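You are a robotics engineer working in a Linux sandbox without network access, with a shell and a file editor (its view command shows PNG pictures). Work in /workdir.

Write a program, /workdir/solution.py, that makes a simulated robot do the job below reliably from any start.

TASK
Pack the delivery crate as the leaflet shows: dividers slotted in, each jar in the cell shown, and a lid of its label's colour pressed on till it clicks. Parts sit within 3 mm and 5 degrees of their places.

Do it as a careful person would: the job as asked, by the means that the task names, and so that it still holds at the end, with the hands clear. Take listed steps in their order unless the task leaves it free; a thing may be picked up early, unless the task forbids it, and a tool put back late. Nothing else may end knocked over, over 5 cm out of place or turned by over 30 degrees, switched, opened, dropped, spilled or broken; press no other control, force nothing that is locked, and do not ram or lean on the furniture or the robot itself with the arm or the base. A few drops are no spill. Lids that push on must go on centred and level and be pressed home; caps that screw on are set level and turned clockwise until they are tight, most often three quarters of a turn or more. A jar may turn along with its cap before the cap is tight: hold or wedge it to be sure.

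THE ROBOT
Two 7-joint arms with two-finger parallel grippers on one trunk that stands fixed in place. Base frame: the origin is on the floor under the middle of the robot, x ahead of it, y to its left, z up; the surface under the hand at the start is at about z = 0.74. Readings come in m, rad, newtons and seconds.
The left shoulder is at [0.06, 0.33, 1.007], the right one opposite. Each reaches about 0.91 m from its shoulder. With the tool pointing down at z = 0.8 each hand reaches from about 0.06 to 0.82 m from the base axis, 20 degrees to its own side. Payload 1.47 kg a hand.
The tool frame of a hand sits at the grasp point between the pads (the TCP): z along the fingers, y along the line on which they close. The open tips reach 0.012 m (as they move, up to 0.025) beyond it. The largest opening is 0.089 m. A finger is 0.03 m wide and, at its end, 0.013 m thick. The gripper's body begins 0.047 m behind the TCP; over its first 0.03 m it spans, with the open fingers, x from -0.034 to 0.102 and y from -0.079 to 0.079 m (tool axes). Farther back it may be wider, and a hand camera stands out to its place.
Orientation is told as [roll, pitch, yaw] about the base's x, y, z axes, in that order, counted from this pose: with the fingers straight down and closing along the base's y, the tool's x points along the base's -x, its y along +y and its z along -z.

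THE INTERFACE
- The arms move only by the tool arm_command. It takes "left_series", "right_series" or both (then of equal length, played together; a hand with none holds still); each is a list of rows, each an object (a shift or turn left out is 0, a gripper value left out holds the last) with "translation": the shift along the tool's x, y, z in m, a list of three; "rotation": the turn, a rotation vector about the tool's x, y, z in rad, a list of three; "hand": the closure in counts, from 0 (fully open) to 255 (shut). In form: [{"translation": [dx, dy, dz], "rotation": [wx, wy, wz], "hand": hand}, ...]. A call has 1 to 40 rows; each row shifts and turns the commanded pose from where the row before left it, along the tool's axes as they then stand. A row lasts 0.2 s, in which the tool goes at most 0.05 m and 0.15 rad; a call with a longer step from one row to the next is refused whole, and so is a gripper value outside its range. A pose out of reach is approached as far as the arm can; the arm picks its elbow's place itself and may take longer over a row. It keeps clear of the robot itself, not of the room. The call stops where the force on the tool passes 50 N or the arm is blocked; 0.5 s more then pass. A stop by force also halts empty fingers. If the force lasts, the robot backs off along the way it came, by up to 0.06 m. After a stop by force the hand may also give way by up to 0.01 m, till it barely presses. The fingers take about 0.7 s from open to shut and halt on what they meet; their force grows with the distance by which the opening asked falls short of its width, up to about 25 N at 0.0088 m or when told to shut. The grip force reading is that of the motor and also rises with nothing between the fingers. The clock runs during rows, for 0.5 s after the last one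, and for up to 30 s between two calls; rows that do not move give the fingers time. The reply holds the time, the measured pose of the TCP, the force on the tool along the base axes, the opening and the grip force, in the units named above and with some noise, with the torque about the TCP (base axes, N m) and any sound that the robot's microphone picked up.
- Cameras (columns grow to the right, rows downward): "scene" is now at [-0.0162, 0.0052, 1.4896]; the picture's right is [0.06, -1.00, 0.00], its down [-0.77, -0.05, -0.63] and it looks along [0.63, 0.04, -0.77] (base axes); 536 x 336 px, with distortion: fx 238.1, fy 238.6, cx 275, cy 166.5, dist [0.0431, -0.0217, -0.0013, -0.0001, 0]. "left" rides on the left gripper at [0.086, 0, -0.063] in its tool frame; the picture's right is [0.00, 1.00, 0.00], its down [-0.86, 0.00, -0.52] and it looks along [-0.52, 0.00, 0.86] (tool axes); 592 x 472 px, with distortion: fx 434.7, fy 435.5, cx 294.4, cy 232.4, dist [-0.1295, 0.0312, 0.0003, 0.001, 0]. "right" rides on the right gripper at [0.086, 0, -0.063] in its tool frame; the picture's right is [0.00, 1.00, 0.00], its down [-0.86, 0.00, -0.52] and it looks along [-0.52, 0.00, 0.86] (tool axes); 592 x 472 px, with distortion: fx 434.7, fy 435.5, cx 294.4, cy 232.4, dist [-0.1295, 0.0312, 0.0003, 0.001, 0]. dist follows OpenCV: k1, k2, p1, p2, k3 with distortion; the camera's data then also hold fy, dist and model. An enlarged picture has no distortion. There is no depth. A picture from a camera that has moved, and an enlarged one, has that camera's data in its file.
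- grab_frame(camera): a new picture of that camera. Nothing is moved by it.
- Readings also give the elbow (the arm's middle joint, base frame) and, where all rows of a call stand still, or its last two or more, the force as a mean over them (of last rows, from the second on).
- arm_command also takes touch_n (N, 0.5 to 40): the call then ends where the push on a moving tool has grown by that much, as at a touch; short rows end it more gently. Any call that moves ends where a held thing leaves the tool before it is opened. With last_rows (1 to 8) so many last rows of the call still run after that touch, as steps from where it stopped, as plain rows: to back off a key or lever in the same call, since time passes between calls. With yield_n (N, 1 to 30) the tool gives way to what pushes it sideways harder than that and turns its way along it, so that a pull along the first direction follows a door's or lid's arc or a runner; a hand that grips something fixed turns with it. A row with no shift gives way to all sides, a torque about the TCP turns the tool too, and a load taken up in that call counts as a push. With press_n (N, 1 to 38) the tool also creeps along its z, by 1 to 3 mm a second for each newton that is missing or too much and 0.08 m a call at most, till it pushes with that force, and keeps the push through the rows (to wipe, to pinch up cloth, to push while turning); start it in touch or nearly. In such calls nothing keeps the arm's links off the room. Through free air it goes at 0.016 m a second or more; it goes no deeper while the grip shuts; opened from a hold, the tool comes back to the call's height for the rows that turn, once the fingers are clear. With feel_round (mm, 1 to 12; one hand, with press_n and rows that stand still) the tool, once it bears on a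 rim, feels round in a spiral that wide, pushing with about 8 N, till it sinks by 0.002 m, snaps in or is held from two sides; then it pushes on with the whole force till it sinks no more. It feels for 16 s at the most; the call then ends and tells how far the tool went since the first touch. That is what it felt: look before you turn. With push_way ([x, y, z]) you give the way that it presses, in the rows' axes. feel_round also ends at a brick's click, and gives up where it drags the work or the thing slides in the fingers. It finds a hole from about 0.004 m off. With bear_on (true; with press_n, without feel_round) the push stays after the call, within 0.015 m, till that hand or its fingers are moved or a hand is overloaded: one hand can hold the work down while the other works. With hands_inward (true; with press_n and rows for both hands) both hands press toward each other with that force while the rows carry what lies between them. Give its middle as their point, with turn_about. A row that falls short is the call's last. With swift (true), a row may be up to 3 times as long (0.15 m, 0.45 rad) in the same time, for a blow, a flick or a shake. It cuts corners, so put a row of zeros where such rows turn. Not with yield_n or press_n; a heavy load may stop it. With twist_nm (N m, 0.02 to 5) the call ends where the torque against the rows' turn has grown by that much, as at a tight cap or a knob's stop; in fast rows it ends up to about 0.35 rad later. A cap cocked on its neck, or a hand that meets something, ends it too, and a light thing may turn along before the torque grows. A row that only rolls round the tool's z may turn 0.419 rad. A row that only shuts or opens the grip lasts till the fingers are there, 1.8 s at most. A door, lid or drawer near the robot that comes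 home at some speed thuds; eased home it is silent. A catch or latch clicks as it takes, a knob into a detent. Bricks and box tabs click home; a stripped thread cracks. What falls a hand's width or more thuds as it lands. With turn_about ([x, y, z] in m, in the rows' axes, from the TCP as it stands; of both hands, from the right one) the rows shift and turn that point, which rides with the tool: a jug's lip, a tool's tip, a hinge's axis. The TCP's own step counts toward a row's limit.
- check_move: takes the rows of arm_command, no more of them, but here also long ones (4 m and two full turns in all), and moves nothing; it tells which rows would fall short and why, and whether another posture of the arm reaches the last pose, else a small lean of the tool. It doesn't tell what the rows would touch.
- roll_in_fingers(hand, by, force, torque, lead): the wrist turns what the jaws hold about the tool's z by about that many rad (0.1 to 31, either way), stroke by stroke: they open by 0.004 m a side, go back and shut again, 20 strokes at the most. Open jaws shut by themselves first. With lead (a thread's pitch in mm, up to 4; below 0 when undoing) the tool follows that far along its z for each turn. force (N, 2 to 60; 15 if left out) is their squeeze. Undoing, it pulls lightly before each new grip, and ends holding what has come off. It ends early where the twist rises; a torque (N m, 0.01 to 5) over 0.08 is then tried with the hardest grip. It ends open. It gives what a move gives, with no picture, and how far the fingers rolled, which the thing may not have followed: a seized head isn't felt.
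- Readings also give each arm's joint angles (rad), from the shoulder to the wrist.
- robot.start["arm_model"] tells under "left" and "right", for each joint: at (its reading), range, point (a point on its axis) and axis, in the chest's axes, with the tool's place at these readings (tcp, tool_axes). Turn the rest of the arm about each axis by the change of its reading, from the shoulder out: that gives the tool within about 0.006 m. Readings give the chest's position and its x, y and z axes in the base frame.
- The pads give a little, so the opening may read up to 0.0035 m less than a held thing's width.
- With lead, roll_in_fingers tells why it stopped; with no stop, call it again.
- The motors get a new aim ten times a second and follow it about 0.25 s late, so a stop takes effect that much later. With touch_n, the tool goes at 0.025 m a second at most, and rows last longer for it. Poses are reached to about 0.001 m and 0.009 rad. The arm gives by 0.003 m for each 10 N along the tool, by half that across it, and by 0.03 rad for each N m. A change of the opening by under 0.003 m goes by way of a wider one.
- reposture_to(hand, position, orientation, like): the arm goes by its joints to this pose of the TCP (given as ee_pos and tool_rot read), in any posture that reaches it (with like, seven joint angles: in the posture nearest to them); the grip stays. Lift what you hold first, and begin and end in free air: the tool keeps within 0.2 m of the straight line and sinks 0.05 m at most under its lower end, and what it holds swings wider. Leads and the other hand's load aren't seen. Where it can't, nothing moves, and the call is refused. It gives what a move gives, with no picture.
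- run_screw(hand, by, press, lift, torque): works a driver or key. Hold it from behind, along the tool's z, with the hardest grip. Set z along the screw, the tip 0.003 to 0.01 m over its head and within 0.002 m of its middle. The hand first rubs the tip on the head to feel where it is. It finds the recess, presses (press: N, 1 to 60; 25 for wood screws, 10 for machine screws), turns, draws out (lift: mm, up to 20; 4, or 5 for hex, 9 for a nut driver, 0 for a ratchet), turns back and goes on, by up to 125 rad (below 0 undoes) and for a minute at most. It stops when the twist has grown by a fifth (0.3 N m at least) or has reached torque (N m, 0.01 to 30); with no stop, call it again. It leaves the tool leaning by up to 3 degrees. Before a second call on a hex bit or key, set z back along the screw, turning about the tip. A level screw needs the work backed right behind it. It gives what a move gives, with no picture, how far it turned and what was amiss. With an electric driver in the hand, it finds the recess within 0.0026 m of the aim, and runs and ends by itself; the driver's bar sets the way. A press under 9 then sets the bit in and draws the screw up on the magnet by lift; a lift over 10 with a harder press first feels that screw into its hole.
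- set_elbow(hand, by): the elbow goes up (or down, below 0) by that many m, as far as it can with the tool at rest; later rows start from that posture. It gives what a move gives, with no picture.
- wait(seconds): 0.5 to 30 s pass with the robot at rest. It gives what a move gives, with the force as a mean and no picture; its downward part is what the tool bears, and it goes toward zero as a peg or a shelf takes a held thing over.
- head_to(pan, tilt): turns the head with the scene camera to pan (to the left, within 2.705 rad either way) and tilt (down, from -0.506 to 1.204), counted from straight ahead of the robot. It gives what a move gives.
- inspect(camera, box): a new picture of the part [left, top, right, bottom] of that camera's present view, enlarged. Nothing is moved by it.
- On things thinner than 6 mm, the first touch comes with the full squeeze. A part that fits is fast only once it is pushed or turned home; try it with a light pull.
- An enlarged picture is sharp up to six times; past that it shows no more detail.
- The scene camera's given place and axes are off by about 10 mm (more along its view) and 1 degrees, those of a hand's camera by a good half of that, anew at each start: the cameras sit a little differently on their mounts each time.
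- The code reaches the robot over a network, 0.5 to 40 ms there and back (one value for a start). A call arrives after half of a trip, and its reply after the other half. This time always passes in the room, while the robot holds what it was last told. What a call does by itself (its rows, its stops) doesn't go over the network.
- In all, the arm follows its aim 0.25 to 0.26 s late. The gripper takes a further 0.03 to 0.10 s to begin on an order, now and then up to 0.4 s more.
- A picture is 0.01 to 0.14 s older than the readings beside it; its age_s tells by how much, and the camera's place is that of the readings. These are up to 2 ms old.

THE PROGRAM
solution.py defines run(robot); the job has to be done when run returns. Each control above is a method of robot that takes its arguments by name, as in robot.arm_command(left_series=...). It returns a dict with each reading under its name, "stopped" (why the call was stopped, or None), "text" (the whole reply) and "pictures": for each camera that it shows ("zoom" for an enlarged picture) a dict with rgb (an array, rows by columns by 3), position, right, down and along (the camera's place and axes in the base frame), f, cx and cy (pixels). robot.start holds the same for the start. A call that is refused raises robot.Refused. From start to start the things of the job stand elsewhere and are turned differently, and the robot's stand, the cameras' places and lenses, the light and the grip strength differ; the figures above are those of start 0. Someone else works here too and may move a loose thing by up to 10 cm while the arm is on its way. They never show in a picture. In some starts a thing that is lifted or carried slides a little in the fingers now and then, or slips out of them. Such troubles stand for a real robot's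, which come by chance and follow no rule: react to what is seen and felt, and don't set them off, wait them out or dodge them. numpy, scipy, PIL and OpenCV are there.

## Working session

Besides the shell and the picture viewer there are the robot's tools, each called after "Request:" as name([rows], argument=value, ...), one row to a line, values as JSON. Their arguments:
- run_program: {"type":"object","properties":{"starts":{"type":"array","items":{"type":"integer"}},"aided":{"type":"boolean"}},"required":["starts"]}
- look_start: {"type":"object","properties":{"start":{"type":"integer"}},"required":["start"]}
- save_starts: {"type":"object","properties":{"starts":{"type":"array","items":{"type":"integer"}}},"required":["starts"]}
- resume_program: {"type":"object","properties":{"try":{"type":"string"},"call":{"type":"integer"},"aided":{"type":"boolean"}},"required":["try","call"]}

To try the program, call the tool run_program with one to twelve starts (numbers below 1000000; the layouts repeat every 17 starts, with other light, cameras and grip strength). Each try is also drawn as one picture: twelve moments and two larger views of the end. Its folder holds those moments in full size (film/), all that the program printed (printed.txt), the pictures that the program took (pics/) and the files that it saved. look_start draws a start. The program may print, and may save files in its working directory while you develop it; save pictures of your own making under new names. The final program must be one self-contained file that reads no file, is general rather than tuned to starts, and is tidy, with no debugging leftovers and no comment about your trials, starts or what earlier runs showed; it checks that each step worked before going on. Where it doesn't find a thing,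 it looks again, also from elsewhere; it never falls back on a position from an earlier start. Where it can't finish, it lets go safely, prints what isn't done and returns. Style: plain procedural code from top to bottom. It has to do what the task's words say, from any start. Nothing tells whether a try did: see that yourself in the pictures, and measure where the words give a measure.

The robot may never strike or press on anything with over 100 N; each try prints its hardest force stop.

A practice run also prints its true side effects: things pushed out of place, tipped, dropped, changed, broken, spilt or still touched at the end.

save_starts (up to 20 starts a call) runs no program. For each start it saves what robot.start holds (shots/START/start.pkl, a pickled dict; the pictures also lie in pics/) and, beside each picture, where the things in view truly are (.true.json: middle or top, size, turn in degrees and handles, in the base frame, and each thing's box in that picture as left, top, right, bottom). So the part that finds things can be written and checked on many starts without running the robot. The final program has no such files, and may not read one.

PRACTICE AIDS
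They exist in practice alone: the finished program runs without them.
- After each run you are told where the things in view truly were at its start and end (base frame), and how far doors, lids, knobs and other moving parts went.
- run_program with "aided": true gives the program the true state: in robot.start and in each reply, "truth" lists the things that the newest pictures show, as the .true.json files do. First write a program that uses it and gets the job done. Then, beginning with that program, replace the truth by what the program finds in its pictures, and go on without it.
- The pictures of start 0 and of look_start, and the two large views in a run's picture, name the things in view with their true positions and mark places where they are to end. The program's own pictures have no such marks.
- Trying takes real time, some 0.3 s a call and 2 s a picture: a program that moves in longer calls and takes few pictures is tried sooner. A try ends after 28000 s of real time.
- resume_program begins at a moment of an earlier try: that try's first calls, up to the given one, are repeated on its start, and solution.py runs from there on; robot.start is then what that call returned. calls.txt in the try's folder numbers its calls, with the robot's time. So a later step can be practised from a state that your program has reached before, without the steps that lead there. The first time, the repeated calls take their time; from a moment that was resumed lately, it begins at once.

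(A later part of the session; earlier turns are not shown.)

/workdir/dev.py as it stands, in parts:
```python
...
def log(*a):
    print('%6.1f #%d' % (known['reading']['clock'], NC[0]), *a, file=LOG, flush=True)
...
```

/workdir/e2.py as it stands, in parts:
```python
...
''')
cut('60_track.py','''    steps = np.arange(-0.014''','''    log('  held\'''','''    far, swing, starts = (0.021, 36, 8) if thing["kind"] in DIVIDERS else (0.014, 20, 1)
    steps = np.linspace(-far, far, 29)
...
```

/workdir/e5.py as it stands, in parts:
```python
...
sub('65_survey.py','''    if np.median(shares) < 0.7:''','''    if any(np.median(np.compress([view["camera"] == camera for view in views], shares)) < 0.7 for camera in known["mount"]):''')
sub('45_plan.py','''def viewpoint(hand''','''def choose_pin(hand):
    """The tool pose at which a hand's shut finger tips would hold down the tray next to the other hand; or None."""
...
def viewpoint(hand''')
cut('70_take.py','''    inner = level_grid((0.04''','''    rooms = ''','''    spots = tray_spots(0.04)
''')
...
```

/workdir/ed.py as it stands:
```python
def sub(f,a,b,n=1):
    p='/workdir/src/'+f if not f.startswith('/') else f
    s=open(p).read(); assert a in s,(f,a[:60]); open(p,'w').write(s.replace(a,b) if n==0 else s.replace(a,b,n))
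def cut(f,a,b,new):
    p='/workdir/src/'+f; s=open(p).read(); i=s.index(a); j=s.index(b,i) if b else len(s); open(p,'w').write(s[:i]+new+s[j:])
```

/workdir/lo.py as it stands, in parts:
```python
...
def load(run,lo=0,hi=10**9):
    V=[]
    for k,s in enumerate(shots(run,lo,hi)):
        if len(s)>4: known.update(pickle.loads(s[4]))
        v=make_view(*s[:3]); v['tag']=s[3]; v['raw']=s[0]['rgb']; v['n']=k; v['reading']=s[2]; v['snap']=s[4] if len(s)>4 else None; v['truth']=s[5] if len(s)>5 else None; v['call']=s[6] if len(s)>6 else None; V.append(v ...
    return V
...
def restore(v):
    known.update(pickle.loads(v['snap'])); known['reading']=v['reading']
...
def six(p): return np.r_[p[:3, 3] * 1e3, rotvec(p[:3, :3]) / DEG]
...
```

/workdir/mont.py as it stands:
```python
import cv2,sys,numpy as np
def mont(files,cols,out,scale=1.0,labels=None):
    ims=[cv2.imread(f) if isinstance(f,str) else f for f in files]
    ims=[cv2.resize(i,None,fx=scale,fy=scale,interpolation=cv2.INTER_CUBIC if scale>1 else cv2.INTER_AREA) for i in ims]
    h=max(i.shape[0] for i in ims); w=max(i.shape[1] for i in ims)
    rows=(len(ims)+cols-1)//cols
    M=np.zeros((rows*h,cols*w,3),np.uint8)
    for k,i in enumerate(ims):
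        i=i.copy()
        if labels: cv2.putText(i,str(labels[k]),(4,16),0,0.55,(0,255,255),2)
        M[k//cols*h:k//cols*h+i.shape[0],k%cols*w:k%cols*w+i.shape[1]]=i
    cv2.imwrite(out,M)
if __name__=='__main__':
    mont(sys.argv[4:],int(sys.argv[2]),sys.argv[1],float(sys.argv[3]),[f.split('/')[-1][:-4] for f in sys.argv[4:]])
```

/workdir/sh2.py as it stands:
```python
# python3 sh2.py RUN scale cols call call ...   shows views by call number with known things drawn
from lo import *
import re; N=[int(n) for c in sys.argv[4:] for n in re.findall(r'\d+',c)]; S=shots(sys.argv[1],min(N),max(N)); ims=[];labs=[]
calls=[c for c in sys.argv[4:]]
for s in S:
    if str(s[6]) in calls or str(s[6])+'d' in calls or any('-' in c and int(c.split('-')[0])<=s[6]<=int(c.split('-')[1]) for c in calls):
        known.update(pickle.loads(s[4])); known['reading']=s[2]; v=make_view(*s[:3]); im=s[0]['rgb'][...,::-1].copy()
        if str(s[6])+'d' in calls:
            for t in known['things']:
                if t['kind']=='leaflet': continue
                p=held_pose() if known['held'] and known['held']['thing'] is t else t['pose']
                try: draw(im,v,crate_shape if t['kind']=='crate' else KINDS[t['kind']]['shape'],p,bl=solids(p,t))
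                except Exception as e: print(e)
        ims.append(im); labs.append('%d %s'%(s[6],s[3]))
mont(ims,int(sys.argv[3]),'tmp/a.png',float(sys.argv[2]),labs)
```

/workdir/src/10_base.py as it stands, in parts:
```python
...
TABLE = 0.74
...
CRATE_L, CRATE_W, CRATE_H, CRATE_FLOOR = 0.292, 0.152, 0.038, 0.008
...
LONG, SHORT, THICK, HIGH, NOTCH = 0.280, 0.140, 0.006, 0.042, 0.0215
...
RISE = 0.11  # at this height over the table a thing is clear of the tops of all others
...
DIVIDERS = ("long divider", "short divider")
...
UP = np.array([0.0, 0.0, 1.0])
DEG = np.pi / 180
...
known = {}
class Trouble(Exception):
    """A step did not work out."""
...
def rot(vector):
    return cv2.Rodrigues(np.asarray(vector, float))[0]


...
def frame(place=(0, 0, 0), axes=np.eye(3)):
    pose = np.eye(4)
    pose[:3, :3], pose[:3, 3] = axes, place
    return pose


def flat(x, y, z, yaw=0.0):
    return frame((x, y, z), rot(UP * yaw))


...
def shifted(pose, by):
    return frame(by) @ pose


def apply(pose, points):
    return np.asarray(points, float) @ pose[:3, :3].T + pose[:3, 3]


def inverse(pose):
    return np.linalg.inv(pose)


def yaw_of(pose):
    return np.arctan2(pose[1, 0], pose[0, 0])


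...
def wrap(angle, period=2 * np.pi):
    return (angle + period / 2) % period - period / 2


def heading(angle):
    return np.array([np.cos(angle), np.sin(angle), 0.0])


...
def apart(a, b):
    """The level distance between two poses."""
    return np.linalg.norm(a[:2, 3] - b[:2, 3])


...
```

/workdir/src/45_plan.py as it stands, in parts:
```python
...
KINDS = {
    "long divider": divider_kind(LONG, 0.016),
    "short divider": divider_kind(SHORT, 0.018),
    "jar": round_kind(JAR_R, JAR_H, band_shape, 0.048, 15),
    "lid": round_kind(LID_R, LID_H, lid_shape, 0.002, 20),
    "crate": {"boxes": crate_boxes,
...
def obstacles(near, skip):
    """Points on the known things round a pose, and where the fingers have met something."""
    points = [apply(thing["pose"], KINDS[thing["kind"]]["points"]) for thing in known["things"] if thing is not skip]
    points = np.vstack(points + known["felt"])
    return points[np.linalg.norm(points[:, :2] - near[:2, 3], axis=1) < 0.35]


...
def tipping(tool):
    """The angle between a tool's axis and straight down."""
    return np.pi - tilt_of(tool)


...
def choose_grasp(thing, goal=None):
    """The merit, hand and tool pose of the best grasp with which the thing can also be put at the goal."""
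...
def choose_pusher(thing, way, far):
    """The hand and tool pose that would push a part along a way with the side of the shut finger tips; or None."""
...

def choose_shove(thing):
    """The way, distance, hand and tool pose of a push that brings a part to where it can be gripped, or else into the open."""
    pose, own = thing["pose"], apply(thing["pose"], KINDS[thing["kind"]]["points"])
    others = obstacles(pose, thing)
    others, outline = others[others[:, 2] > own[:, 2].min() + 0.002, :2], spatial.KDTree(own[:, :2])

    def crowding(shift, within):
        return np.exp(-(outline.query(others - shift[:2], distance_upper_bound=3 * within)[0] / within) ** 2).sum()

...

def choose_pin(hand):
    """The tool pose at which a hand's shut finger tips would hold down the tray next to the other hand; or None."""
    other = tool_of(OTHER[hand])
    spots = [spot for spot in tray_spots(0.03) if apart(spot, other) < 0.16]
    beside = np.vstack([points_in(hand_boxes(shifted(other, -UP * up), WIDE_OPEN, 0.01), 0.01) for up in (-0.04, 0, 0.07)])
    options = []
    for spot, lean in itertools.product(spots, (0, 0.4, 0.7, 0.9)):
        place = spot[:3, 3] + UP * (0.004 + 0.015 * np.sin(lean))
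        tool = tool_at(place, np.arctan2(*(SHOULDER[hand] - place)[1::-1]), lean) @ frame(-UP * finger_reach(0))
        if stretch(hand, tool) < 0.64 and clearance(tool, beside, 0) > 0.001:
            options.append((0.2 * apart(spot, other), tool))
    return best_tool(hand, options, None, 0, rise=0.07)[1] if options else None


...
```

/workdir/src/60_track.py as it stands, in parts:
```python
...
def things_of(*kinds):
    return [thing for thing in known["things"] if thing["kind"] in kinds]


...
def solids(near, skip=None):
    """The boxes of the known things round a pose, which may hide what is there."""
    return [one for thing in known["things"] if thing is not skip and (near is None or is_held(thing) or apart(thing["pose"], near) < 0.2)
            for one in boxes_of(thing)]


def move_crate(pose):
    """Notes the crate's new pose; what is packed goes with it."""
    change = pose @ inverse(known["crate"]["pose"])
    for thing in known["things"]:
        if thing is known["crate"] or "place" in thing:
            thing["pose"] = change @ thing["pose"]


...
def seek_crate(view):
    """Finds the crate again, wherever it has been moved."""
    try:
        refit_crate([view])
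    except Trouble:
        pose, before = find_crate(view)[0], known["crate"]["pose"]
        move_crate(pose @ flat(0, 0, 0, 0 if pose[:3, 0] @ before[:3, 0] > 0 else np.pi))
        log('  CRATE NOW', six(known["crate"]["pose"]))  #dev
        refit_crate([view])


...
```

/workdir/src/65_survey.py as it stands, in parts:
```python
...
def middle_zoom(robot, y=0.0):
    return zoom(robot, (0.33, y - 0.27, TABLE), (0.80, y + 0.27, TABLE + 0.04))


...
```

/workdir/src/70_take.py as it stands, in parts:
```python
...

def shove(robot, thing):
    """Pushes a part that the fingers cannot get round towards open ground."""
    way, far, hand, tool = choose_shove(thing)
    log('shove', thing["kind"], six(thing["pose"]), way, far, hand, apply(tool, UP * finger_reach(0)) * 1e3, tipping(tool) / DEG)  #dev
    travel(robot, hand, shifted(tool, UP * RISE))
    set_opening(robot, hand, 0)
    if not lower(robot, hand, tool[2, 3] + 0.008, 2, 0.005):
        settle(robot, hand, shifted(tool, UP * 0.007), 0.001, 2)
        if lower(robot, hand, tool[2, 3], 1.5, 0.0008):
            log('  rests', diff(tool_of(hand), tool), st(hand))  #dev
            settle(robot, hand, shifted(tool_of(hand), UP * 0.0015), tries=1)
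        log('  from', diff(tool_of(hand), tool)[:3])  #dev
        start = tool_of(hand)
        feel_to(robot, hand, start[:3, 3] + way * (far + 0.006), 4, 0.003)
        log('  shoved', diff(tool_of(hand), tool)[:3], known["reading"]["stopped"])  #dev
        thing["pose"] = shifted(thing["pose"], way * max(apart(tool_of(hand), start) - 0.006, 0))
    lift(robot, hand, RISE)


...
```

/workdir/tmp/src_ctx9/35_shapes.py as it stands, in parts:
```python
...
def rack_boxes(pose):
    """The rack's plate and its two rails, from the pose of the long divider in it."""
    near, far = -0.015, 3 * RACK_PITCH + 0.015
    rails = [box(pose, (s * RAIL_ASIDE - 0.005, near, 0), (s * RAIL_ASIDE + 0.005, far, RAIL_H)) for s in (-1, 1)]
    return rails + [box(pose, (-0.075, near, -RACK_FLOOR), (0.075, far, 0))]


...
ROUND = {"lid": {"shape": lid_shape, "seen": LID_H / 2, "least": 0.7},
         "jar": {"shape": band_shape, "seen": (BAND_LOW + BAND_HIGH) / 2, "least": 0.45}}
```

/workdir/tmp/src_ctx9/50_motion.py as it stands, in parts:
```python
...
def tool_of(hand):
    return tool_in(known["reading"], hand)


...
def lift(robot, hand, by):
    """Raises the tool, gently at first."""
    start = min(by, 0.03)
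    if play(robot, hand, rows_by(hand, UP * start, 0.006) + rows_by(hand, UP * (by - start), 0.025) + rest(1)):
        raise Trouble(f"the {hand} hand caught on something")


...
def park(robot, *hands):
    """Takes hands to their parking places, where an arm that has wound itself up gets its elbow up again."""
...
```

View /workdir/tmp/a.png

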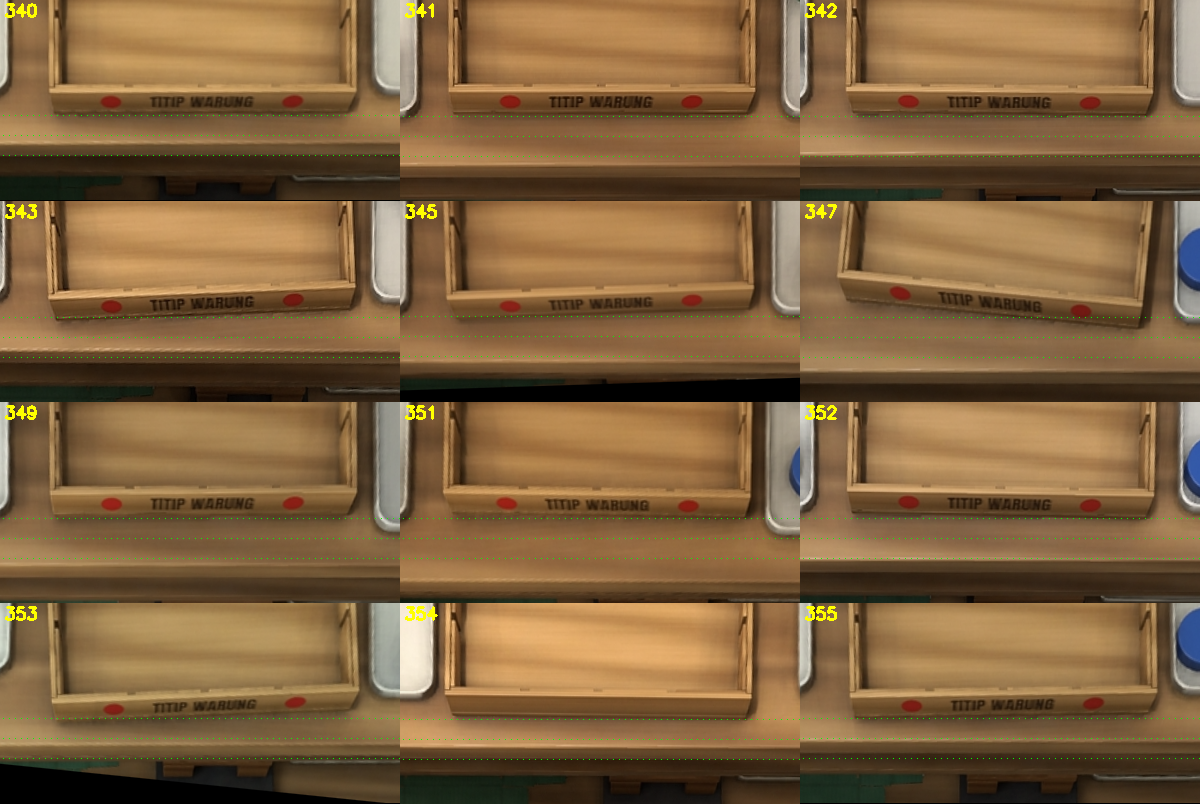

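```bash
cd /workdir && cp -r src tmp/src_ctx10 && cat ed.py && cat > /tmp/e.py <<'E'
from ed import *
cut('45_plan.py','def choose_shove(thing):','def choose_pin(hand):','''def shoves(thing, distances):
    """The (way, distance, hand, tool pose) of the pushes that a thing has room for; short ones into the open come first."""
    pose, own = thing["pose"], apply(thing["pose"], KINDS[thing["kind"]]["points"])
    others = obstacles(pose, thing)
    others = others[(others[:, 2] > own[:, 2].min() + 0.002) & ~(in_crate(others) & (thing is known["crate"])), :2]
    outline = spatial.KDTree(own[:, :2])

    def crowding(shift, within):
        return np.exp(-(outline.query(others - shift[:2], distance_upper_bound=3 * within)[0] / within) ** 2).sum()

    # The table ends a little in front of the crate.
    front = min(known["crate"]["pose"][0, 3] - CRATE_W / 2 + 0.01, own[:, 0].mean() - 0.005)
    ways = [heading(yaw_of(pose) + turn * DEG) for turn in range(0, 360, 15 if thing["kind"] in ROUND else 90)]
    ways.sort(key=lambda way: crowding(0.025 * way, 0.015))
    for far in distances:
        ways = [way for way in ways if crowding(far * way, 0.004) < 1.2 * crowding(0 * way, 0.004) + 2 and (own + far * way)[:, 0].mean() > front]
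        for way in ways[:8]:
            pusher = choose_pusher(thing, way, far + 0.01)
            if pusher is not None:
                yield way, far, *pusher


def choose_shove(thing):
    """What to push, with which way, distance, hand and tool pose, so that a part can be gripped or else comes into the open."""
    fallback = None
    for pushed, distances in ((known["crate"], () if in_crate(thing["pose"][:3, 3]) else (0.01, 0.02)),
                              (thing, (0.015, 0.03, 0.05, 0.07, 0.1, 0.13))):
        for way, far, hand, tool in shoves(pushed, distances):
            move_thing(pushed, shifted(pushed["pose"], far * way))
            frees = choose_grasp(thing)[1] is not None
            move_thing(pushed, shifted(pushed["pose"], -far * way))
            if frees:
                return pushed, way, far + 0.008, hand, tool
            if pushed is thing and far <= 0.05 and (fallback is None or far > fallback[2]):
                fallback = (thing, way, far, hand, tool)
    if fallback is None:
        raise Trouble(f"there is no way to grip the {thing['kind']}")
    return fallback


''')
sub('60_track.py','''def move_crate(pose):
    """Notes the crate's new pose; what is packed goes with it."""
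    change = pose @ inverse(known["crate"]["pose"])
    for thing in known["things"]:
        if thing is known["crate"] or "place" in thing:
            thing["pose"] = change @ thing["pose"]
''','''def in_crate(points):
    return (np.abs(apply(inverse(known["crate"]["pose"]), points)[..., :2]) < (CRATE_L / 2, CRATE_W / 2)).all(-1)


def move_thing(moved, pose):
    """Notes a thing's new pose; what is packed goes with the crate."""
    change = pose @ inverse(moved["pose"])
    for thing in known["things"]:
        if thing is moved or (moved is known["crate"] and "place" in thing):
            thing["pose"] = change @ thing["pose"]
''')
sub('60_track.py','    move_crate(pose)\n','    move_thing(crate, pose)\n')
sub('60_track.py','move_crate(pose @ flat(','move_thing(known["crate"], pose @ flat(')
sub('70_take.py','''def shove(robot, thing):
    """Pushes a part that the fingers cannot get round towards open ground."""
    way, far, hand, tool = choose_shove(thing)
''','''def shove(robot, part):
    """Makes room round a part that the fingers cannot get at, by pushing it or the crate beside it a little way."""
    thing, way, far, hand, tool = choose_shove(part)
''')
sub('70_take.py','''(far + 0.006), 4, 0.003)''','''(far + 0.006), 4 if thing is part else 12, 0.003)''')
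sub('70_take.py','''        thing["pose"] = shifted(thing["pose"], way * max(apart(tool_of(hand), start) - 0.006, 0))
    lift(robot, hand, RISE)
''','''        move_thing(thing, shifted(thing["pose"], way * max(apart(tool_of(hand), start) - 0.006, 0)))
    lift(robot, hand, RISE)
    if thing is not part:
        park(robot, hand)
        seek_crate(middle_zoom(robot, thing["pose"][1, 3]))
''')
E
python3 /tmp/e.py; grep -n move_crate src/*.py; cat > t63.py <<'E'
exec(open("lo.py").read())
V=load('021_start355',111,111); restore(V[-1])
th=things_of('long divider')[0]
def pose6(a): return frame(np.array(a[:3])/1e3,rot(np.array(a[3:])*DEG))
for a in ([627.02,-47.85,743.22,-70.32,-71.22,68.69],[627.11,-46.29,744.34,72.18,-71.8,-66.52],[626.49,-14.81,744.1,71.32,-70.31,-67.15]):
    th['pose']=pose6(a); t=time.time()
    print(choose_grasp(th)[:2]); r=choose_shove(th); print(r[0]['kind'],r[1:4],six(r[4])[:3],tipping(r[4])/DEG,time.time()-t)
E
python3 t63.py
```

```text
def sub(f,a,b,n=1):
    p='/workdir/src/'+f if not f.startswith('/') else f
    s=open(p).read(); assert a in s,(f,a[:60]); open(p,'w').write(s.replace(a,b) if n==0 else s.replace(a,b,n))
def cut(f,a,b,new):
    p='/workdir/src/'+f; s=open(p).read(); i=s.index(a); j=s.index(b,i) if b else len(s); open(p,'w').write(s[:i]+new+s[j:])
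(-inf, None)
crate (array([-1.  , -0.02,  0.  ]), 0.018000000000000002, 'right') [591.12 -54.36 786.93] 0.0 4.534931898117065
(-inf, None)
crate (array([-1.  , -0.02,  0.  ]), 0.018000000000000002, 'right') [591.12 -54.36 786.93] 0.0 5.472877264022827
(-inf, None)
crate (array([ 0.02, -1.  ,  0.  ]), 0.018000000000000002, 'left') [491.59 111.14 786.93] 0.0 1.986987590789795
```

```bash
cd /workdir && cat > t64.py <<'E'
exec(open("lo.py").read())
import collections
rng=np.random.default_rng(int(sys.argv[1])); C=collections.Counter(); bad=[]
for run in sorted(glob.glob('runs/021_*'))[int(sys.argv[1])%2::2]:
    run=run[5:]
    V=load(run,60,75); v=[v for v in V if v['tag'] in('view','hover')][0]
    for n in range(10):
        restore(v); kind=DIVIDERS[n%2]
        if n%2:
            L=things_of('long divider')[0]; L['place']=flat(0,0,CRATE_FLOOR); L['pose']=known['crate']['pose']@L['place']
        th=things_of(kind)[rng.integers(3) if n%2 else 0]; home=th['pose']
        B=solids(None,th)+rack_boxes(things_of('rack')[0]['pose'])
        tp=np.vstack([apply(t['pose'],KINDS['tray']['points']) for t in things_of('tray')])
        for _ in range(3000):
            yaw=yaw_of(home)+rng.normal()*rng.choice([0.05,0.5])
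            p=flat(home[0,3]+rng.normal()*0.07,home[1,3]+rng.normal()*(0.02+0.05*(n%2)),TABLE+0.003,yaw)@frame(axes=rot((rng.choice([-1,1])*np.pi/2,0,0)))@frame(-UP*HIGH/2)
            if in_crate(p[:3,3]): p=shifted(p,UP*CRATE_FLOOR)
            pts=apply(p,KINDS[kind]['points'])
            if pts[:,0].min()<known['crate']['pose'][0,3]-0.1: continue
            if np.any([(np.abs(apply(inverse(at),pts))<half+0.0005).all(1).any() for at,half in B]): continue
            if spatial.KDTree(tp[:,:2]).query(pts[:,:2])[0].min()<0.005: continue
            break
        else: C['no pose']+=1; continue
        th['pose']=p; th['astray']=True; res=''
        for rnd in range(3):
            if choose_grasp(th)[1] is not None: res+='grasp'; break
            try: pushed,way,far,hand,tool=choose_shove(th)
            except Trouble: res+='NONE'; break
            res+=pushed['kind'][:5]+' '; move_thing(pushed,shifted(pushed['pose'],way*far))
        else: res+='grasp' if choose_grasp(th)[1] is not None else 'NONE'
        C[kind,res]+=1
        if 'NONE' in res: print(run,kind,res,six(inverse(known['crate']['pose'])@p@frame(UP*HIGH/2))[:3].round(),round(wrap(yaw_of(inverse(known['crate']['pose'])@p),np.pi)/DEG),'rack',six(inverse(known['crate']['pose'])@things_of('rack')[0]['pose'])[:2].round(),flush=True)
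print(C)
E
(timeout 560 python3 t64.py 0 > tmp/o0.txt 2>&1 &  timeout 560 python3 t64.py 1 > tmp/o1.txt 2>&1; wait); cat tmp/o0.txt tmp/o1.txt
```

```text
Traceback (most recent call last):
  File "/workdir/t64.py", line 6, in <module>
    V=load(run,60,75); v=[v for v in V if v['tag'] in('view','hover')][0]
                         ~~~~~~~~~~~~~~~~~~~~~~~~~~~~~~~~~~~~~~~~~~~~~^^^
IndexError: list index out of range
Traceback (most recent call last):
  File "/workdir/t64.py", line 6, in <module>
    V=load(run,60,75); v=[v for v in V if v['tag'] in('view','hover')][0]
                         ~~~~~~~~~~~~~~~~~~~~~~~~~~~~~~~~~~~~~~~~~~~~~^^^
IndexError: list index out of range
```

```bash
cd /workdir && sed -i "s/V=load(run,60,75); v=\[v for v in V if v\['tag'\] in('view','hover')\]\[0\]/c=int(re.search(r'#(\\\\d+) grasp long',open(f'runs\/{run}\/log.txt').read())[1]); v=load(run,c,c)[0]/; s/^import collections/import collections,re/" t64.py && (timeout 570 python3 t64.py 0 > tmp/o0.txt 2>&1 &  timeout 570 python3 t64.py 1 > tmp/o1.txt 2>&1; wait); cat tmp/o0.txt tmp/o1.txt
```

```text
021_start340 short divider NONE [ 45. 328.   3.] -2 rack [ -9. 148.]
021_start340 short divider NONE [ 25. 307.   3.] 2 rack [ -9. 148.]
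021_start340 short divider NONE [ 59. 346.   3.] -1 rack [ -9. 148.]
021_start340 long divider NONE [-24. 302.   3.] 2 rack [ -9. 148.]
021_start340 short divider short NONE [ 73. 316.   3.] 2 rack [ -9. 148.]
021_start342 long divider NONE [-45. 323.   3.] 5 rack [-23. 131.]
021_start342 short divider NONE [ 45. 298.   3.] 4 rack [-23. 131.]
021_start342 short divider NONE [-80. 303.   3.] 6 rack [-23. 131.]
021_start342 short divider NONE [ -4. 297.   3.] 5 rack [-23. 131.]
021_start342 short divider NONE [ 13. 285.   3.] 6 rack [-23. 131.]
021_start345 short divider short NONE [-40.  36.  11.] 4 rack [ -6. 121.]
021_start345 short divider short short short NONE [-24.  40.  11.] -2 rack [ -6. 121.]
021_start349 long divider NONE [-35. 294.   3.] 1 rack [ -8. 128.]
021_start349 short divider NONE [ 39. 414.   3.] 4 rack [ -8. 128.]
021_start349 long divider NONE [-33. 277.   3.] 1 rack [ -8. 128.]
021_start349 short divider NONE [  2. 294.   3.] 4 rack [ -8. 128.]
021_start349 long divider NONE [-16. 279.   3.] -2 rack [ -8. 128.]
021_start349 short divider NONE [ -9. 299.   3.] 3 rack [ -8. 128.]
021_start349 long divider NONE [-46. 281.   3.] 0 rack [ -8. 128.]
021_start349 short divider NONE [-17. 287.   3.] -4 rack [ -8. 128.]
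021_start349 long divider NONE [-14. 302.   3.] 3 rack [ -8. 128.]
021_start349 short divider NONE [-46. 307.   3.] -8 rack [ -8. 128.]
021_start352 long divider NONE [-19. 326.   3.] 7 rack [-11. 131.]
021_start352 short divider NONE [-61. 330.   3.] 0 rack [-11. 131.]
021_start352 long divider NONE [-16. 309.   3.] 15 rack [-11. 131.]
021_start352 short divider NONE [-38. 309.   3.] 3 rack [-11. 131.]
021_start352 long divider NONE [-28. 325.   3.] 7 rack [-11. 131.]
021_start352 short divider NONE [-57. 321.   3.] -1 rack [-11. 131.]
021_start352 long divider NONE [ -9. 324.   3.] 7 rack [-11. 131.]
021_start352 short divider NONE [-39. 303.   3.] -2 rack [-11. 131.]
021_start352 long divider NONE [ -5. 331.   3.] 4 rack [-11. 131.]
021_start352 short divider NONE [-56. 280.   3.] 2 rack [-11. 131.]
021_start354 long divider NONE [ -34. -340.    3.] 7 rack [  -8. -139.]
021_start354 short divider NONE [  59. -311.    3.] 2 rack [  -8. -139.]
021_start354 long divider NONE [  41. -321.    3.] 8 rack [  -8. -139.]
021_start354 short divider NONE [ -43. -302.    3.] 1 rack [  -8. -139.]
021_start354 long divider NONE [ -28. -346.    3.] 5 rack [  -8. -139.]
021_start354 short divider NONE [ 100. -307.    3.] -9 rack [  -8. -139.]
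021_start354 long divider NONE [  27. -416.    3.] 9 rack [  -8. -139.]
021_start354 short divider NONE [  17. -289.    3.] 5 rack [  -8. -139.]
021_start354 short divider NONE [ 147. -397.    3.] 12 rack [  -8. -139.]
Counter({('short divider', 'NONE'): 22, ('long divider', 'NONE'): 16, 'no pose': 6, ('long divider', 'grasp'): 5, ('short divider', 'grasp'): 4, ('long divider', 'crate grasp'): 3, ('short divider', 'short NONE'): 2, ('short divider', 'crate grasp'): 1, ('short divider', 'short short short NONE'): 1})
021_start341 short divider short NONE [ 70. 295.   3.] 1 rack [ -5. 118.]
021_start341 short divider NONE [ 99. 317.   3.] -7 rack [ -5. 118.]
021_start341 short divider NONE [ 54. 282.   3.] -5 rack [ -5. 118.]
021_start341 short divider short NONE [103. 300.   3.] 0 rack [ -5. 118.]
021_start341 short divider short short NONE [ 6. 38. 11.] 0 rack [ -5. 118.]
021_start343 short divider short short short NONE [19. 38. 11.] -2 rack [ -5. 142.]
021_start343 long divider NONE [  3. 332.   3.] -1 rack [ -5. 142.]
021_start343 short divider NONE [-65. 303.   3.] -5 rack [ -5. 142.]
021_start343 long divider NONE [ 15. 308.   3.] -2 rack [ -5. 142.]
021_start343 short divider NONE [-11. 322.   3.] -15 rack [ -5. 142.]
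021_start343 short divider NONE [ 63. 327.   3.] -3 rack [ -5. 142.]
021_start343 short divider NONE [-36. 334.   3.] -1 rack [ -5. 142.]
021_start347 long divider NONE [-72. 307.   3.] 8 rack [-19. 120.]
021_start347 short divider NONE [ 84. 328.   3.] 3 rack [-19. 120.]
021_start347 long divider NONE [-30. 305.   3.] 5 rack [-19. 120.]
021_start347 short divider NONE [ 26. 286.   3.] 4 rack [-19. 120.]
021_start347 long divider NONE [-29. 288.   3.] 17 rack [-19. 120.]
021_start347 short divider NONE [-21. 281.   3.] 14 rack [-19. 120.]
021_start347 long divider NONE [-57. 279.   3.] 2 rack [-19. 120.]
021_start347 short divider NONE [-51. 298.   3.] 4 rack [-19. 120.]
021_start347 long divider NONE [-12. 279.   3.] 10 rack [-19. 120.]
021_start347 short divider NONE [ 96. 334.   3.] 11 rack [-19. 120.]
021_start351 short divider NONE [56. 38. 11.] 3 rack [-16. 112.]
021_start351 short divider short short short NONE [-29.  37.  11.] 1 rack [-16. 112.]
021_start351 short divider short short short NONE [-18.  33.  11.] 3 rack [-16. 112.]
021_start353 long divider long  long  NONE [-26. 306.   3.] -11 rack [-12. 153.]
021_start353 long divider long  long  NONE [  8. 301.   3.] -14 rack [-12. 153.]
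021_start353 short divider NONE [-38. 324.   3.] -16 rack [-12. 153.]
021_start353 short divider NONE [-80. 329.   3.] -15 rack [-12. 153.]
021_start353 long divider long  NONE [-11. 303.   3.] -13 rack [-12. 153.]
021_start353 short divider NONE [-77. 342.   3.] -7 rack [-12. 153.]
021_start353 long divider long  long  NONE [-21. 309.   3.] -13 rack [-12. 153.]
021_start353 short divider short NONE [-20. 329.   3.] -13 rack [-12. 153.]
021_start355 short divider NONE [-118.  345.    3.] -2 rack [ -3. 152.]
021_start355 short divider NONE [ 27. 311.   3.] 1 rack [ -3. 152.]
021_start355 short divider NONE [-67. 306.   3.] 2 rack [ -3. 152.]
021_start355 long divider NONE [-11. 334.   3.] -3 rack [ -3. 152.]
021_start355 short divider NONE [-36. 308.   3.] -6 rack [ -3. 152.]
Counter({('short divider', 'NONE'): 19, ('long divider', 'NONE'): 8, ('long divider', 'grasp'): 7, 'no pose': 5, ('long divider', 'crate grasp'): 5, ('short divider', 'short NONE'): 3, ('short divider', 'short short short NONE'): 3, ('long divider', 'long  long  NONE'): 3, ('short divider', 'grasp'): 2, ('short divider', 'short short NONE'): 1, ('long divider', 'long  grasp'): 1, ('short divider', 'short grasp'): 1, ('long divider', 'long  NONE'): 1, ('short divider', 'crate grasp'): 1})
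```

```bash
cd /workdir && for r in runs/01[3-9]_* runs/02*; do [ -f $r/log.txt ] || continue; python3 - $r <<'E'
import sys,re
L=open(sys.argv[1]+'/log.txt').read().split('\n')
for i,l in enumerate(L):
    if 'SLIP' in l:
        drop=any('DROP' in x for x in L[max(0,i-3):i])
        nxt=[x for x in L[i+1:i+120] if re.search(r'  stray (long|short|jar|lid)| grasp |shove ',x)][:3]
        g=[x for x in nxt if ' grasp ' in x or 'shove' in x][:1]
        print(sys.argv[1][5:],'DROP' if drop else 'slip',re.sub(r'\s+',' ',l.split('SLIP')[1].split(']')[0])[:42],'->',re.sub(r'\s+',' ',nxt[0][12:])[:90] if nxt else '')
E
done; ls runs | cut -c1-3 | uniq -c
```

```text
013_start18 slip  jar [471.16 184. 836.66 -0.53 -0.13 134.9 -> grasp jar blue left [469.33 185.73 813.54] lean 0 yaw 135
013_start20 slip  short divider [388.79 41.6 851.2 -0.43 -0 -> grasp short divider None left [716.9 84.82 790.07] lean 5 yaw 90
014_start34 slip  lid [537.88 41.37 853.99 0.22 -0.2 -83.23 -> grasp lid yellow right [ 586.88 -387.46 765.92] lean 0 yaw -135
014_start39 slip  short divider [568.04 39.11 852.85 -0.08  -> grasp short divider None left [692.45 89.79 788.93] lean 0 yaw 93
014_start48 slip  lid [466.25 50.22 854.44 0.19 0.17 -97.41 -> grasp lid green right [ 627.74 -375.6 765.21] lean 0 yaw -173
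015_start51 slip  long divider [647.85 -48.85 850.41 0.25 - ->  stray long divider [646.84 -48.09 746.22 4.98 -5.05 -89.74] [0.96 0.84 0.89 0.93 0.71] 0.
016_start0 DROP  short divider [ 597.48 -14.33 850.46 0.22 ->  stray short divider [631.05 -9.03 749.68 73.71 -81.66 -68.28] [0.91 0.67 0.75 0.75 0.92] 
016_start1 DROP  jar [611.25 327.41 858.54 0.02 -0.02 -0.0 ->  stray jar [608.29 352.06 743.79 -0. 0.16 59.96] [1. 0.95 0.97 0.86 0.72] 0.26
016_start11 DROP  jar [441.45 236.21 849.52 -0.13 0.13 0.03 ->  stray jar [ 265.51 718.19 806.48 -153.43 -4.09 53.21] [0. 0.11 0.14 0.11 0. ] -0.04
016_start12 DROP  jar [500.33 347.44 849.31 0.07 0.18 -0.04 ->  stray jar [678.18 487. 766.29 87.87 -24.51 -27.52] [0.68 0.9 0.97 0.94 0.86] 0.33
016_start14 DROP  lid [ 476.89 -164.38 853.01 -0.1 0.06 9.4 ->  stray lid [ 487.5 -151.14 757.08 35.35 12.74 -48.12] [0.88 0.9 0.94 0.91 0.81] 0.11
016_start15 DROP  long divider [572.41 -53.03 849.31 0.03 - ->  stray long divider [588.13 -50.73 740.46 17.74 -17.47 -87.7 ] [0.89 0.91 0.91 0.91 0.84] 
016_start3 DROP  short divider [668.32 51.86 850.28 0.2 -0 ->  stray short divider [501.49 110.88 748.28 -0.35 0.15 92.11] [0.8 0.73 0.58 0.81 0.87] 0.7
016_start6 DROP  jar [574.3 250.59 849.55 -0.02 0.1 0.08 ->  stray jar [ 575.16 264.94 743.9 -0.16 0.92 -103.86] [0.91 0.78 0.8 0.95 0.96] 0.21
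016_start6 DROP  lid [ 644.12 -354.64 853.23 -0.07 -0.15 - ->  stray lid [ 642.2 -379.97 751.46 -12.9 8.55 68.44] [0.82 0.85 0.84 0.77 0.79] 0.08
016_start8 DROP  lid [ 471.55 -416.91 851.03 0.26 -0.06 2. ->  stray lid [ 470.53 -361.44 767.68 -162.97 -20.58 19.72] [0.85 0.91 0.98 1. 0.95] 0.95
016_start8 DROP  jar [555.13 164.31 851.84 -0.16 -0.01 -0. ->  stray jar [564.74 132.05 830.98 -50.3 155.48 46.14] [0.99 0.94 0.99 0.99 1. ] 0.21
016_start9 DROP  short divider [ 580.23 -49.78 850.33 0.22 ->  stray short divider [ 593.8 -42.59 782.18 -53.45 127. -113.97] [0.91 0.88 0.86 0.82 0.72]
017_start107 slip  jar [643.85 347.42 850.46 0.05 0.2 -0.1  ->  stray jar [634.96 337.97 743.84 -0.44 1.16 48.79] [0.96 0.95 0.84 0.33 0.17] -0.02
017_start111 slip  short divider [ 601.91 -57.16 873.2 -5.48 ->  stray short divider [679.25 -49.71 788.58 123.69 124.12 7.16] [0.83 0.93 0.68 0.7 ] 0.79
017_start111 slip  jar [ 568.34 209.8 844.45 0.48 -0.02 -178 ->  stray jar [568.15 211.79 743.82 0.17 -0.18 38.63] [0.96 0.62 0.86 0.95 1. ] 0.20
017_start113 slip  jar [547.6 351.59 849.27 -0.09 0.25 -0.09 ->  stray jar [ 515.57 339.32 770.73 113.41 19.41 -110.17] [0.99 0.99 0.97 0.96 0.89] 0.31
017_start114 slip  jar [660.27 173.44 850.04 0.01 -0.17 0.05 ->  stray jar [662.19 175.51 743.22 0. 0.26 5.57] [1. 0.66 0.9 0.81 0.93] 0.05
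017_start116 slip  jar [566.48 192.74 851.31 -0.05 -0.27 -0. ->  stray jar [ 590.29 214.1 834.64 -178.3 -19.84 0.19] [0.79 0.84 0.7 0.93 0.99] 0.02
018_start65 slip  lid [ 646.13 -438.8 757.47 -17.13 -0.11 0 -> 
018_start82 slip  lid [ 644.83 -447.52 757.36 0.1 -0.29 0.1 -> 
019_start31 slip  lid [ 642.88 -465.43 758.23 7.76 -0.54 -1 -> 
019_start48 slip  lid [ 646.45 -445.01 765.08 -14.1 0.13 -0 -> 
019_start99 slip  lid [ 651.47 -445.67 774.68 0.25 -1.19 7. -> 
020_start178 slip  jar [434.08 105.33 851.88 0.25 -0.09 0.02 ->  stray jar [428.34 224.85 729.62 -0.07 -0.06 67.35] [1. 1. 1. 1. 0.99] 0.24
020_start179 slip  lid [ 814.2 -271.81 855.2 -0.02 -0. -0.05 ->  stray lid [ 831.99 -268.92 739.78 1.47 1.23 175.41] [0.9 0.98 1. ] 0.35
020_start179 slip  lid [ 832.51 -268.73 855.88 0.28 -0.13 17 ->  stray lid [ 806.28 -274.34 739.63 -0.52 0.68 -37.16] [0.91 0.99 1. ] 0.35
020_start180 slip  short divider [ 586.99 -111.8 879.97 0.14 ->  stray short divider [ 668.08 -100.58 788.65 -127.3 127.2 -0.34] [0.85 0.74 0.78 0.61] 0.7
020_start201 slip  lid [ 654.42 -454. 783.72 0.08 -0.23 0.33 ->  stray lid [ 660.07 -473.25 767.65 -137.09 -105.11 12.27] [0.75 0.9 0.93 0.9 0.88] 0.05
020_start201 slip  lid [ 668.3 -495.99 798.02 5.65 8.34 73.9 ->  stray lid [ 668.19 -460.69 767.11 109.78 121.77 -22.21] [0.54 0.78 0.72 0.86 0.86] -0.01
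021_start347 slip  short divider [753.63 49.02 849.62 0.03 0 ->  stray short divider [ 754.06 48.54 788.25 -127.36 127.06 -0.07] [0.8 0.75 0.82] 0.79
021_start349 slip  jar [686.73 362.45 848.23 0.02 0.06 -0.16 ->  stray jar [ 684.62 363.33 834.39 -160.64 81.18 -0.09] [0.79 1. 0.99 0.97 1. ] 0.16
021_start353 slip  short divider [707.17 -61.87 849.47 0.05  ->  stray short divider [ 711.07 -60.9 787.84 112.81 -132.95 -9.3 ] [0.81 0.87 0.82] 0.83
021_start355 slip  long divider [645.53 -50.2 851.3 -0.11 0. ->  stray long divider [627.02 -47.85 743.22 -70.32 -71.22 68.69] [0.9 0.77 0.87 0.66 0.81] 0
      1 002
      1 004
      1 005
      4 006
      2 007
      1 008
      3 009
      1 010
      1 011
      1 012
      3 013
      6 014
      1 015
     12 016
     12 017
      6 018
      6 019
     12 020
     12 021
```

```bash
cd /workdir && sed -n '/#62[0-9] /,/#720 /p' runs/021_start352/log.txt | grep -vE "short|tray|found" | cut -c1-170 | head -70
```

```text
1244.1 #620   shoved [ 15.26 -26.65  -0.53] None
1257.4 #624   thing lid [ 0.05  0.88 -0.35 -0.52 -0.94 -0.01] [0.85] z 743.1
1257.4 #624 grasp lid blue right [ 492.47 -284.37  766.57] lean 0 yaw -45 room 3.1
1271.7 #628   thing lid [-0.15  0.86  1.48 -0.51 -0.07 -0.  ] [0.86] z 744.5
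1279.0 #632   shut [ 0.33 -1.85 -0.05] stop=None F=[-0.05, 0.08, 0.06] T=[0.0, 0.02, 0.02] w=54.9 g=21 
1286.7 #637   held [ 0.1   0.78  0.5  -0.01 -0.04 -0.01] [0.54]
1286.7 #637   crate [-0.03 -0.01  0.03] [0.95 0.95]
1295.5 #641   press [0. 0.] [-0.69  0.08 10.85  0.01  0.13  0.11] 0.01, 0.0, -0.03] w=54.9 g=22 
1299.4 #644   press [0. 0.] [ 0.61  0.08 11.35  0.01  0.13  0.11] 0.0, 0.02, -0.01] w=54.9 g=21 
1300.5 #645 TROUBLE the lid catches on the jar's rim None 
1305.2 #648   crate [0.12 0.13 0.06] [0.89]
1311.2 #651   crate [-0.69 -0.22 -0.07] [0.95 0.92]
1311.2 #651   thing jar [ 0.09 -0.47  0.03 -0.   -0.    0.  ] [0.52 0.8 ] z 748.1
1324.1 #657   held [-0.    0.1  -0.07 -0.04 -0.06 -0.  ] [0.67]
1324.1 #657   crate [ 0.49  0.06 -0.  ] [0.95 0.97]
1334.8 #664   press [0. 0.] [-0.12 -0.38 11.65 -0.02  0.07  0.12] -0.01, 0.0, 0.04] w=54.9 g=21 
1338.8 #667   press [0. 0.] [-0.22  0.32 10.85 -0.02  0.07  0.12] 0.02, 0.01, 0.01] w=54.9 g=21 
1342.5 #670   press [0. 0.] [ 1.18  0.22 11.65 -0.11 -0.01  0.12] -0.03, 0.01, 0.0] w=54.9 g=21 
1346.7 #673   press [-0.  0.] [-0.92  0.22 10.05 -0.11 -0.01  0.12] .01, 0.01, -0.01] w=54.9 g=21 
1351.4 #677   press [0. 0.] [ 0.38  1.12 10.65 -0.11 -0.01  0.12] 0.02, 0.0, -0.03] w=54.9 g=21 
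1355.4 #680   press [ 0. -0.] [-0.22 -1.28 10.75 -0.02  0.07  0.12] .02, -0.02, 0.01] w=54.9 g=21 
1356.5 #681 TROUBLE the lid catches on the jar's rim None 
1361.2 #684   crate [0.21 0.15 0.07] [0.88]
1367.3 #687   crate [-0.56 -0.02 -0.02] [0.92 0.92]
1367.3 #687   thing jar [ 0.14 -1.95  0.04 -0.   -0.    0.  ] [0.53 0.86] z 748.1
1382.1 #695   held [ 0.07 -0.21  0.15 -0.06 -0.07  0.  ] [0.6]
1382.1 #695   crate [ 0.34 -0.12 -0.06] [0.95 0.97]
1390.1 #699   press [0. 0.] [ 0.1   0.29 10.93 -0.08 -0.    0.13] .01, 0.04, -0.01] w=54.9 g=20 
1394.3 #702   press [0. 0.] [ 0.3   0.29 10.13 -0.16 -0.08  0.13] 0.0, 0.01, -0.03] w=54.9 g=21 
1398.1 #705   press [0. 0.] [ 0.9  -0.01 10.73 -0.08 -0.    0.13] [0.03, 0.01, 0.0] w=54.9 g=21 
1404.0 #708   press [-0.  0.] [-0.8  -0.21  1.33 -0.08 -0.    0.13]  w=54.9 g=21 {'heard': 'snap'}
1405.4 #709   press 12 [-0.5   0.09  1.13] 0.0, 0.03, -0.01] w=54.9 g=21 
1412.8 #715   crate [ 0.06  0.01 -0.  ] [0.88 0.93]
1412.8 #715   thing lid [ 1.19 -2.07  0.01  0.   -0.    0.  ] [0.83 0.84] z 815.0
1412.8 #715 PLACED lid blue [3.66 1.93 0.11 0.   0.  ] 4.1 0.0
1412.8 #715 grasp lid blue left [479.25 -92.25 838.51] lean 0 yaw 134 room 2.9
1432.2 #720   thing lid [-1.67  0.26  0.02  0.    0.    0.  ] [0.52] z 815.0
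```

```bash
cd /workdir && awk '{n=substr($2,2)+0; if(n>=378&&n<=425)print}' runs/021_start345/log.txt | grep -vE "short|tray|found" | cut -c1-170 | head -50; echo; awk '{n=substr($2,2)+0; if(n>=268&&n<=300)print}' runs/021_start347/log.txt | grep -vE "short|tray|found" | cut -c1-170 | head -40
```

```text
 726.9 #384   held [-1.2  -1.03 -0.77 -1.18  1.19 -0.  ] [0.8]
 726.9 #384   crate [ 0.2  -0.05  0.02] [0.69 0.88]
 737.3 #391   press [0. 0.] [ 0.56  0.74 10.06  0.36 -0.36  0.3 ] -0.02, 0.01, 0.0] w=54.7 g=20 
 743.8 #397   press [0. 0.] [ 0.26 -0.06  8.96  0.36 -0.36  0.3 ] 01, -0.01, -0.03] w=54.7 g=20 
 744.9 #398 TROUBLE the lid catches on the jar's rim None 
 750.2 #401   crate [-0.13  0.19  0.05] [0.89]
 755.4 #404   crate [ 0.14 -0.22 -0.03] [0.87 0.89]
 755.4 #404   thing jar [0.34 0.35 0.01 0.   0.   0.  ] [0.76 0.88] z 748.0
 767.3 #410   held [-0.16 -0.14 -0.04 -0.22  0.24 -0.  ] [0.8]
 767.3 #410   crate [-0.04  0.02 -0.04] [0.79 0.89]
 776.5 #414   press [0. 0.] [ 0.28  1.23  0.51 -0.29  0.01  0.13] 0.02, -0.01, 0.0] w=54.7 g=20 
 778.8 #415   press 12 [ 1.48  1.43 -0.59]  w=54.7 g=20 {'heard': 'snap'}
 785.6 #421   crate [ 0.03  0.08 -0.  ] [0.87 0.9 ]
 785.6 #421   thing lid [ 0.05 -0.2   0.03 -0.    0.    0.  ] [0.92 1.  ] z 815.0
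 785.6 #421 PLACED lid green [-1.53  2.13  0.11 -0.    0.  ] 2.6 0.0
 785.6 #421 grasp lid green right [503.95   8.65 838.53] lean 0 yaw -133 room 3.5
 796.9 #425   thing lid [ 0.42 -0.48  0.02 -0.    0.    0.  ] [0.62] z 815.0

 566.4 #268   thing jar [-0.94  0.08  1.35 -0.   -0.    0.  ] [1.] z 743.3
 566.4 #268 grasp jar red left [461.06 461.08 813.45] lean 0 yaw 135 room 8.0
 573.3 #272   thing jar [ 0.34 -0.83  1.77 -0.   -0.    0.  ] [1.] z 745.1
 580.6 #276   shut [-0.1   0.26  0.21] stop=None F=[-0.21, 0.0, 0.15] T=[-0.01, -0.01, 0.01] w=52.1 g=28 
 586.4 #280    moved [  3.    -4.1  -12.03   0.88   0.76  -0.01] [0.35 0.7 ] [0.4 0.3] -0.00
 586.4 #280   held [  1.89  -2.23 -14.34   1.41   1.44  -0.01] [0.35 0.7 ]
 586.4 #280   crate [-0.26  0.11  0.01] [0.85 0.78]
 594.8 #282   down [ 0.35 -0.55  9.    0.03 -0.03  0.13] True False l got F=[-0.1, 1.0, 0.1] T=[-0.01, -0.02, 0.02] w=46.7 g=28 
 594.8 #282 TROUBLE it did not come to stand where it should stopped in row 22 (left hand): the force on the tool changed by as much as was asked; the commanded pose now 
 600.5 #285   crate [0.12 0.23 0.  ] [0.92]
 604.0 #288    moved [-1.16  1.11 -6.83 -1.33 -1.07 -0.  ] [0.88 0.97] [0.25 0.74] 0.00
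 604.0 #288   held [-1.57  1.22 -7.93 -1.36 -1.31 -0.  ] [0.88 0.97]
 604.0 #288   crate [-0.08 -0.09 -0.03] [0.87 0.82]
 615.5 #292   down [ 0.19 -0.26  0.5   0.01 -0.3   0.14] False True  tool got F=[0.3, 0.1, 0.7] T=[0.0, 0.0, -0.02] w=46.7 g=28 
 622.9 #298   crate [ 0.2  -0.38 -0.09] [0.88 0.78]
 622.9 #298   thing jar [-1.43 -0.27  0.02 -0.   -0.    0.  ] [0.71 0.81] z 748.0
 622.9 #298 PLACED jar red [ 0.59 -0.7   0.11 -0.   -0.  ] 0.9 0.0
 627.9 #300   thing jar [-0.36 -1.52  1.45 -0.   -0.    0.  ] [1.] z 743.4
 627.9 #300 grasp jar yellow left [608.64 393.48 813.55] lean 0 yaw 135 room 8.0
```

```bash
cd /workdir && awk '{n=substr($2,2)+0; if(n>=712&&n<=760)print}' runs/021_start352/log.txt | grep -vE "short|tray|found" | cut -c1-170 | head -30; grep -E "PLACED jar|FINAL" runs/021_start352/log.txt | cut -c1-120;  python3 sh2.py 021_start352 1.0 3 636d 637d 650d 651d 686d 687d
```

```text
1412.8 #715   crate [ 0.06  0.01 -0.  ] [0.88 0.93]
1412.8 #715   thing lid [ 1.19 -2.07  0.01  0.   -0.    0.  ] [0.83 0.84] z 815.0
1412.8 #715 PLACED lid blue [3.66 1.93 0.11 0.   0.  ] 4.1 0.0
1412.8 #715 grasp lid blue left [479.25 -92.25 838.51] lean 0 yaw 134 room 2.9
1432.2 #720   thing lid [-1.67  0.26  0.02  0.    0.    0.  ] [0.52] z 815.0
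1439.4 #724   shut [-1.68  0.48 -0.28] stop=None F=[-0.04, -0.03, 0.13] T=[0.01, -0.02, -0.02] w=54.5 g=20 
1443.5 #727   down [ 0.05  0.35 -0.08  0.14 -0.14  0.  ] False True l got F=[-0.1, 0.0, -0.1] T=[-0.02, 0.0, -0.01] w=54.5 g=21 
1453.7 #733   crate [-0.02 -0.01  0.02] [0.9  0.89]
1453.7 #733   thing lid [ 0.5  -0.15  0.03 -0.   -0.    0.  ] [0.77 0.91] z 815.0
1453.7 #733 PLACED lid blue [-0.27  0.6   0.12  0.    0.  ] 0.7 0.0
1471.8 #739    moved [-1.89  0.77 -1.48 -0.6   0.86  0.  ] [0.94] [0.28] 0.00
1471.8 #739   thing lid [-2.52  1.99 -1.38 -0.37  0.62 -0.  ] [0.94] z 740.6
1471.8 #739 grasp lid red right [ 799.12 -190.37  767.27] lean 15 yaw -135 room 8.0
1483.6 #743   thing lid [ 0.94 -0.43  0.24  1.13 -0.56 -0.01] [0.93] z 740.9
1491.1 #747   shut [ 0.46 -1.19  0.14] stop=None F=[-0.01, 0.2, 0.31] T=[0.02, 0.01, 0.04] w=54.3 g=21 
1502.3 #754   held [ 0.22 -0.08 -0.15 -0.74  0.74  0.01] [0.66]
1502.3 #754   crate [0.16 0.02 0.04] [0.64 0.92]
 440.3 #224 PLACED jar blue [-0.61  1.02  0.14 -0.    0.  ] 1.2 0.0
 487.5 #248 PLACED jar green [ 0.09  0.74  0.15 -0.    0.  ] 0.8 0.0
 540.3 #276 PLACED jar red [-1.06  0.87  0.15 -0.    0.  ] 1.4 0.0
 588.3 #303 PLACED jar yellow [-0.32 -0.1   0.19  0.   -0.  ] 0.4 0.0
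 876.5 #454 PLACED jar red [ 0.05  0.54  0.14  0.   -0.  ] 0.6 0.0
 972.2 #496 PLACED jar blue [-0.79  0.89  0.14 -0.    0.  ] 1.2 0.0
1029.2 #522 PLACED jar yellow [-0.33  0.57  0.16  0.    0.  ] 0.7 0.0
1085.4 #549 PLACED jar green [0.15 0.35 0.16 0.   0.  ] 0.4 0.0
1529.7 #771 FINAL green [0.93 1.62 0.14]
1529.7 #771 FINAL blue [-0.66  0.88  0.13]
1529.7 #771 FINAL blue [-0.24  1.38  0.11]
1529.7 #771 FINAL red [0.33 1.38 0.13]
1529.7 #771 FINAL red [-0.12  0.43  0.1 ]
1529.7 #771 FINAL yellow [0.46 0.07 0.14]
1529.7 #771 FINAL green [0.22 0.85 0.13]
1529.7 #771 FINAL yellow [-0.1   1.64  0.14]
'shape'
'shape'
'shape'
'shape'
'shape'
'shape'
'shape'
'shape'
'shape'
'shape'
'shape'
'shape'
'shape'
'shape'
'shape'
'shape'
'shape'
'shape'
```

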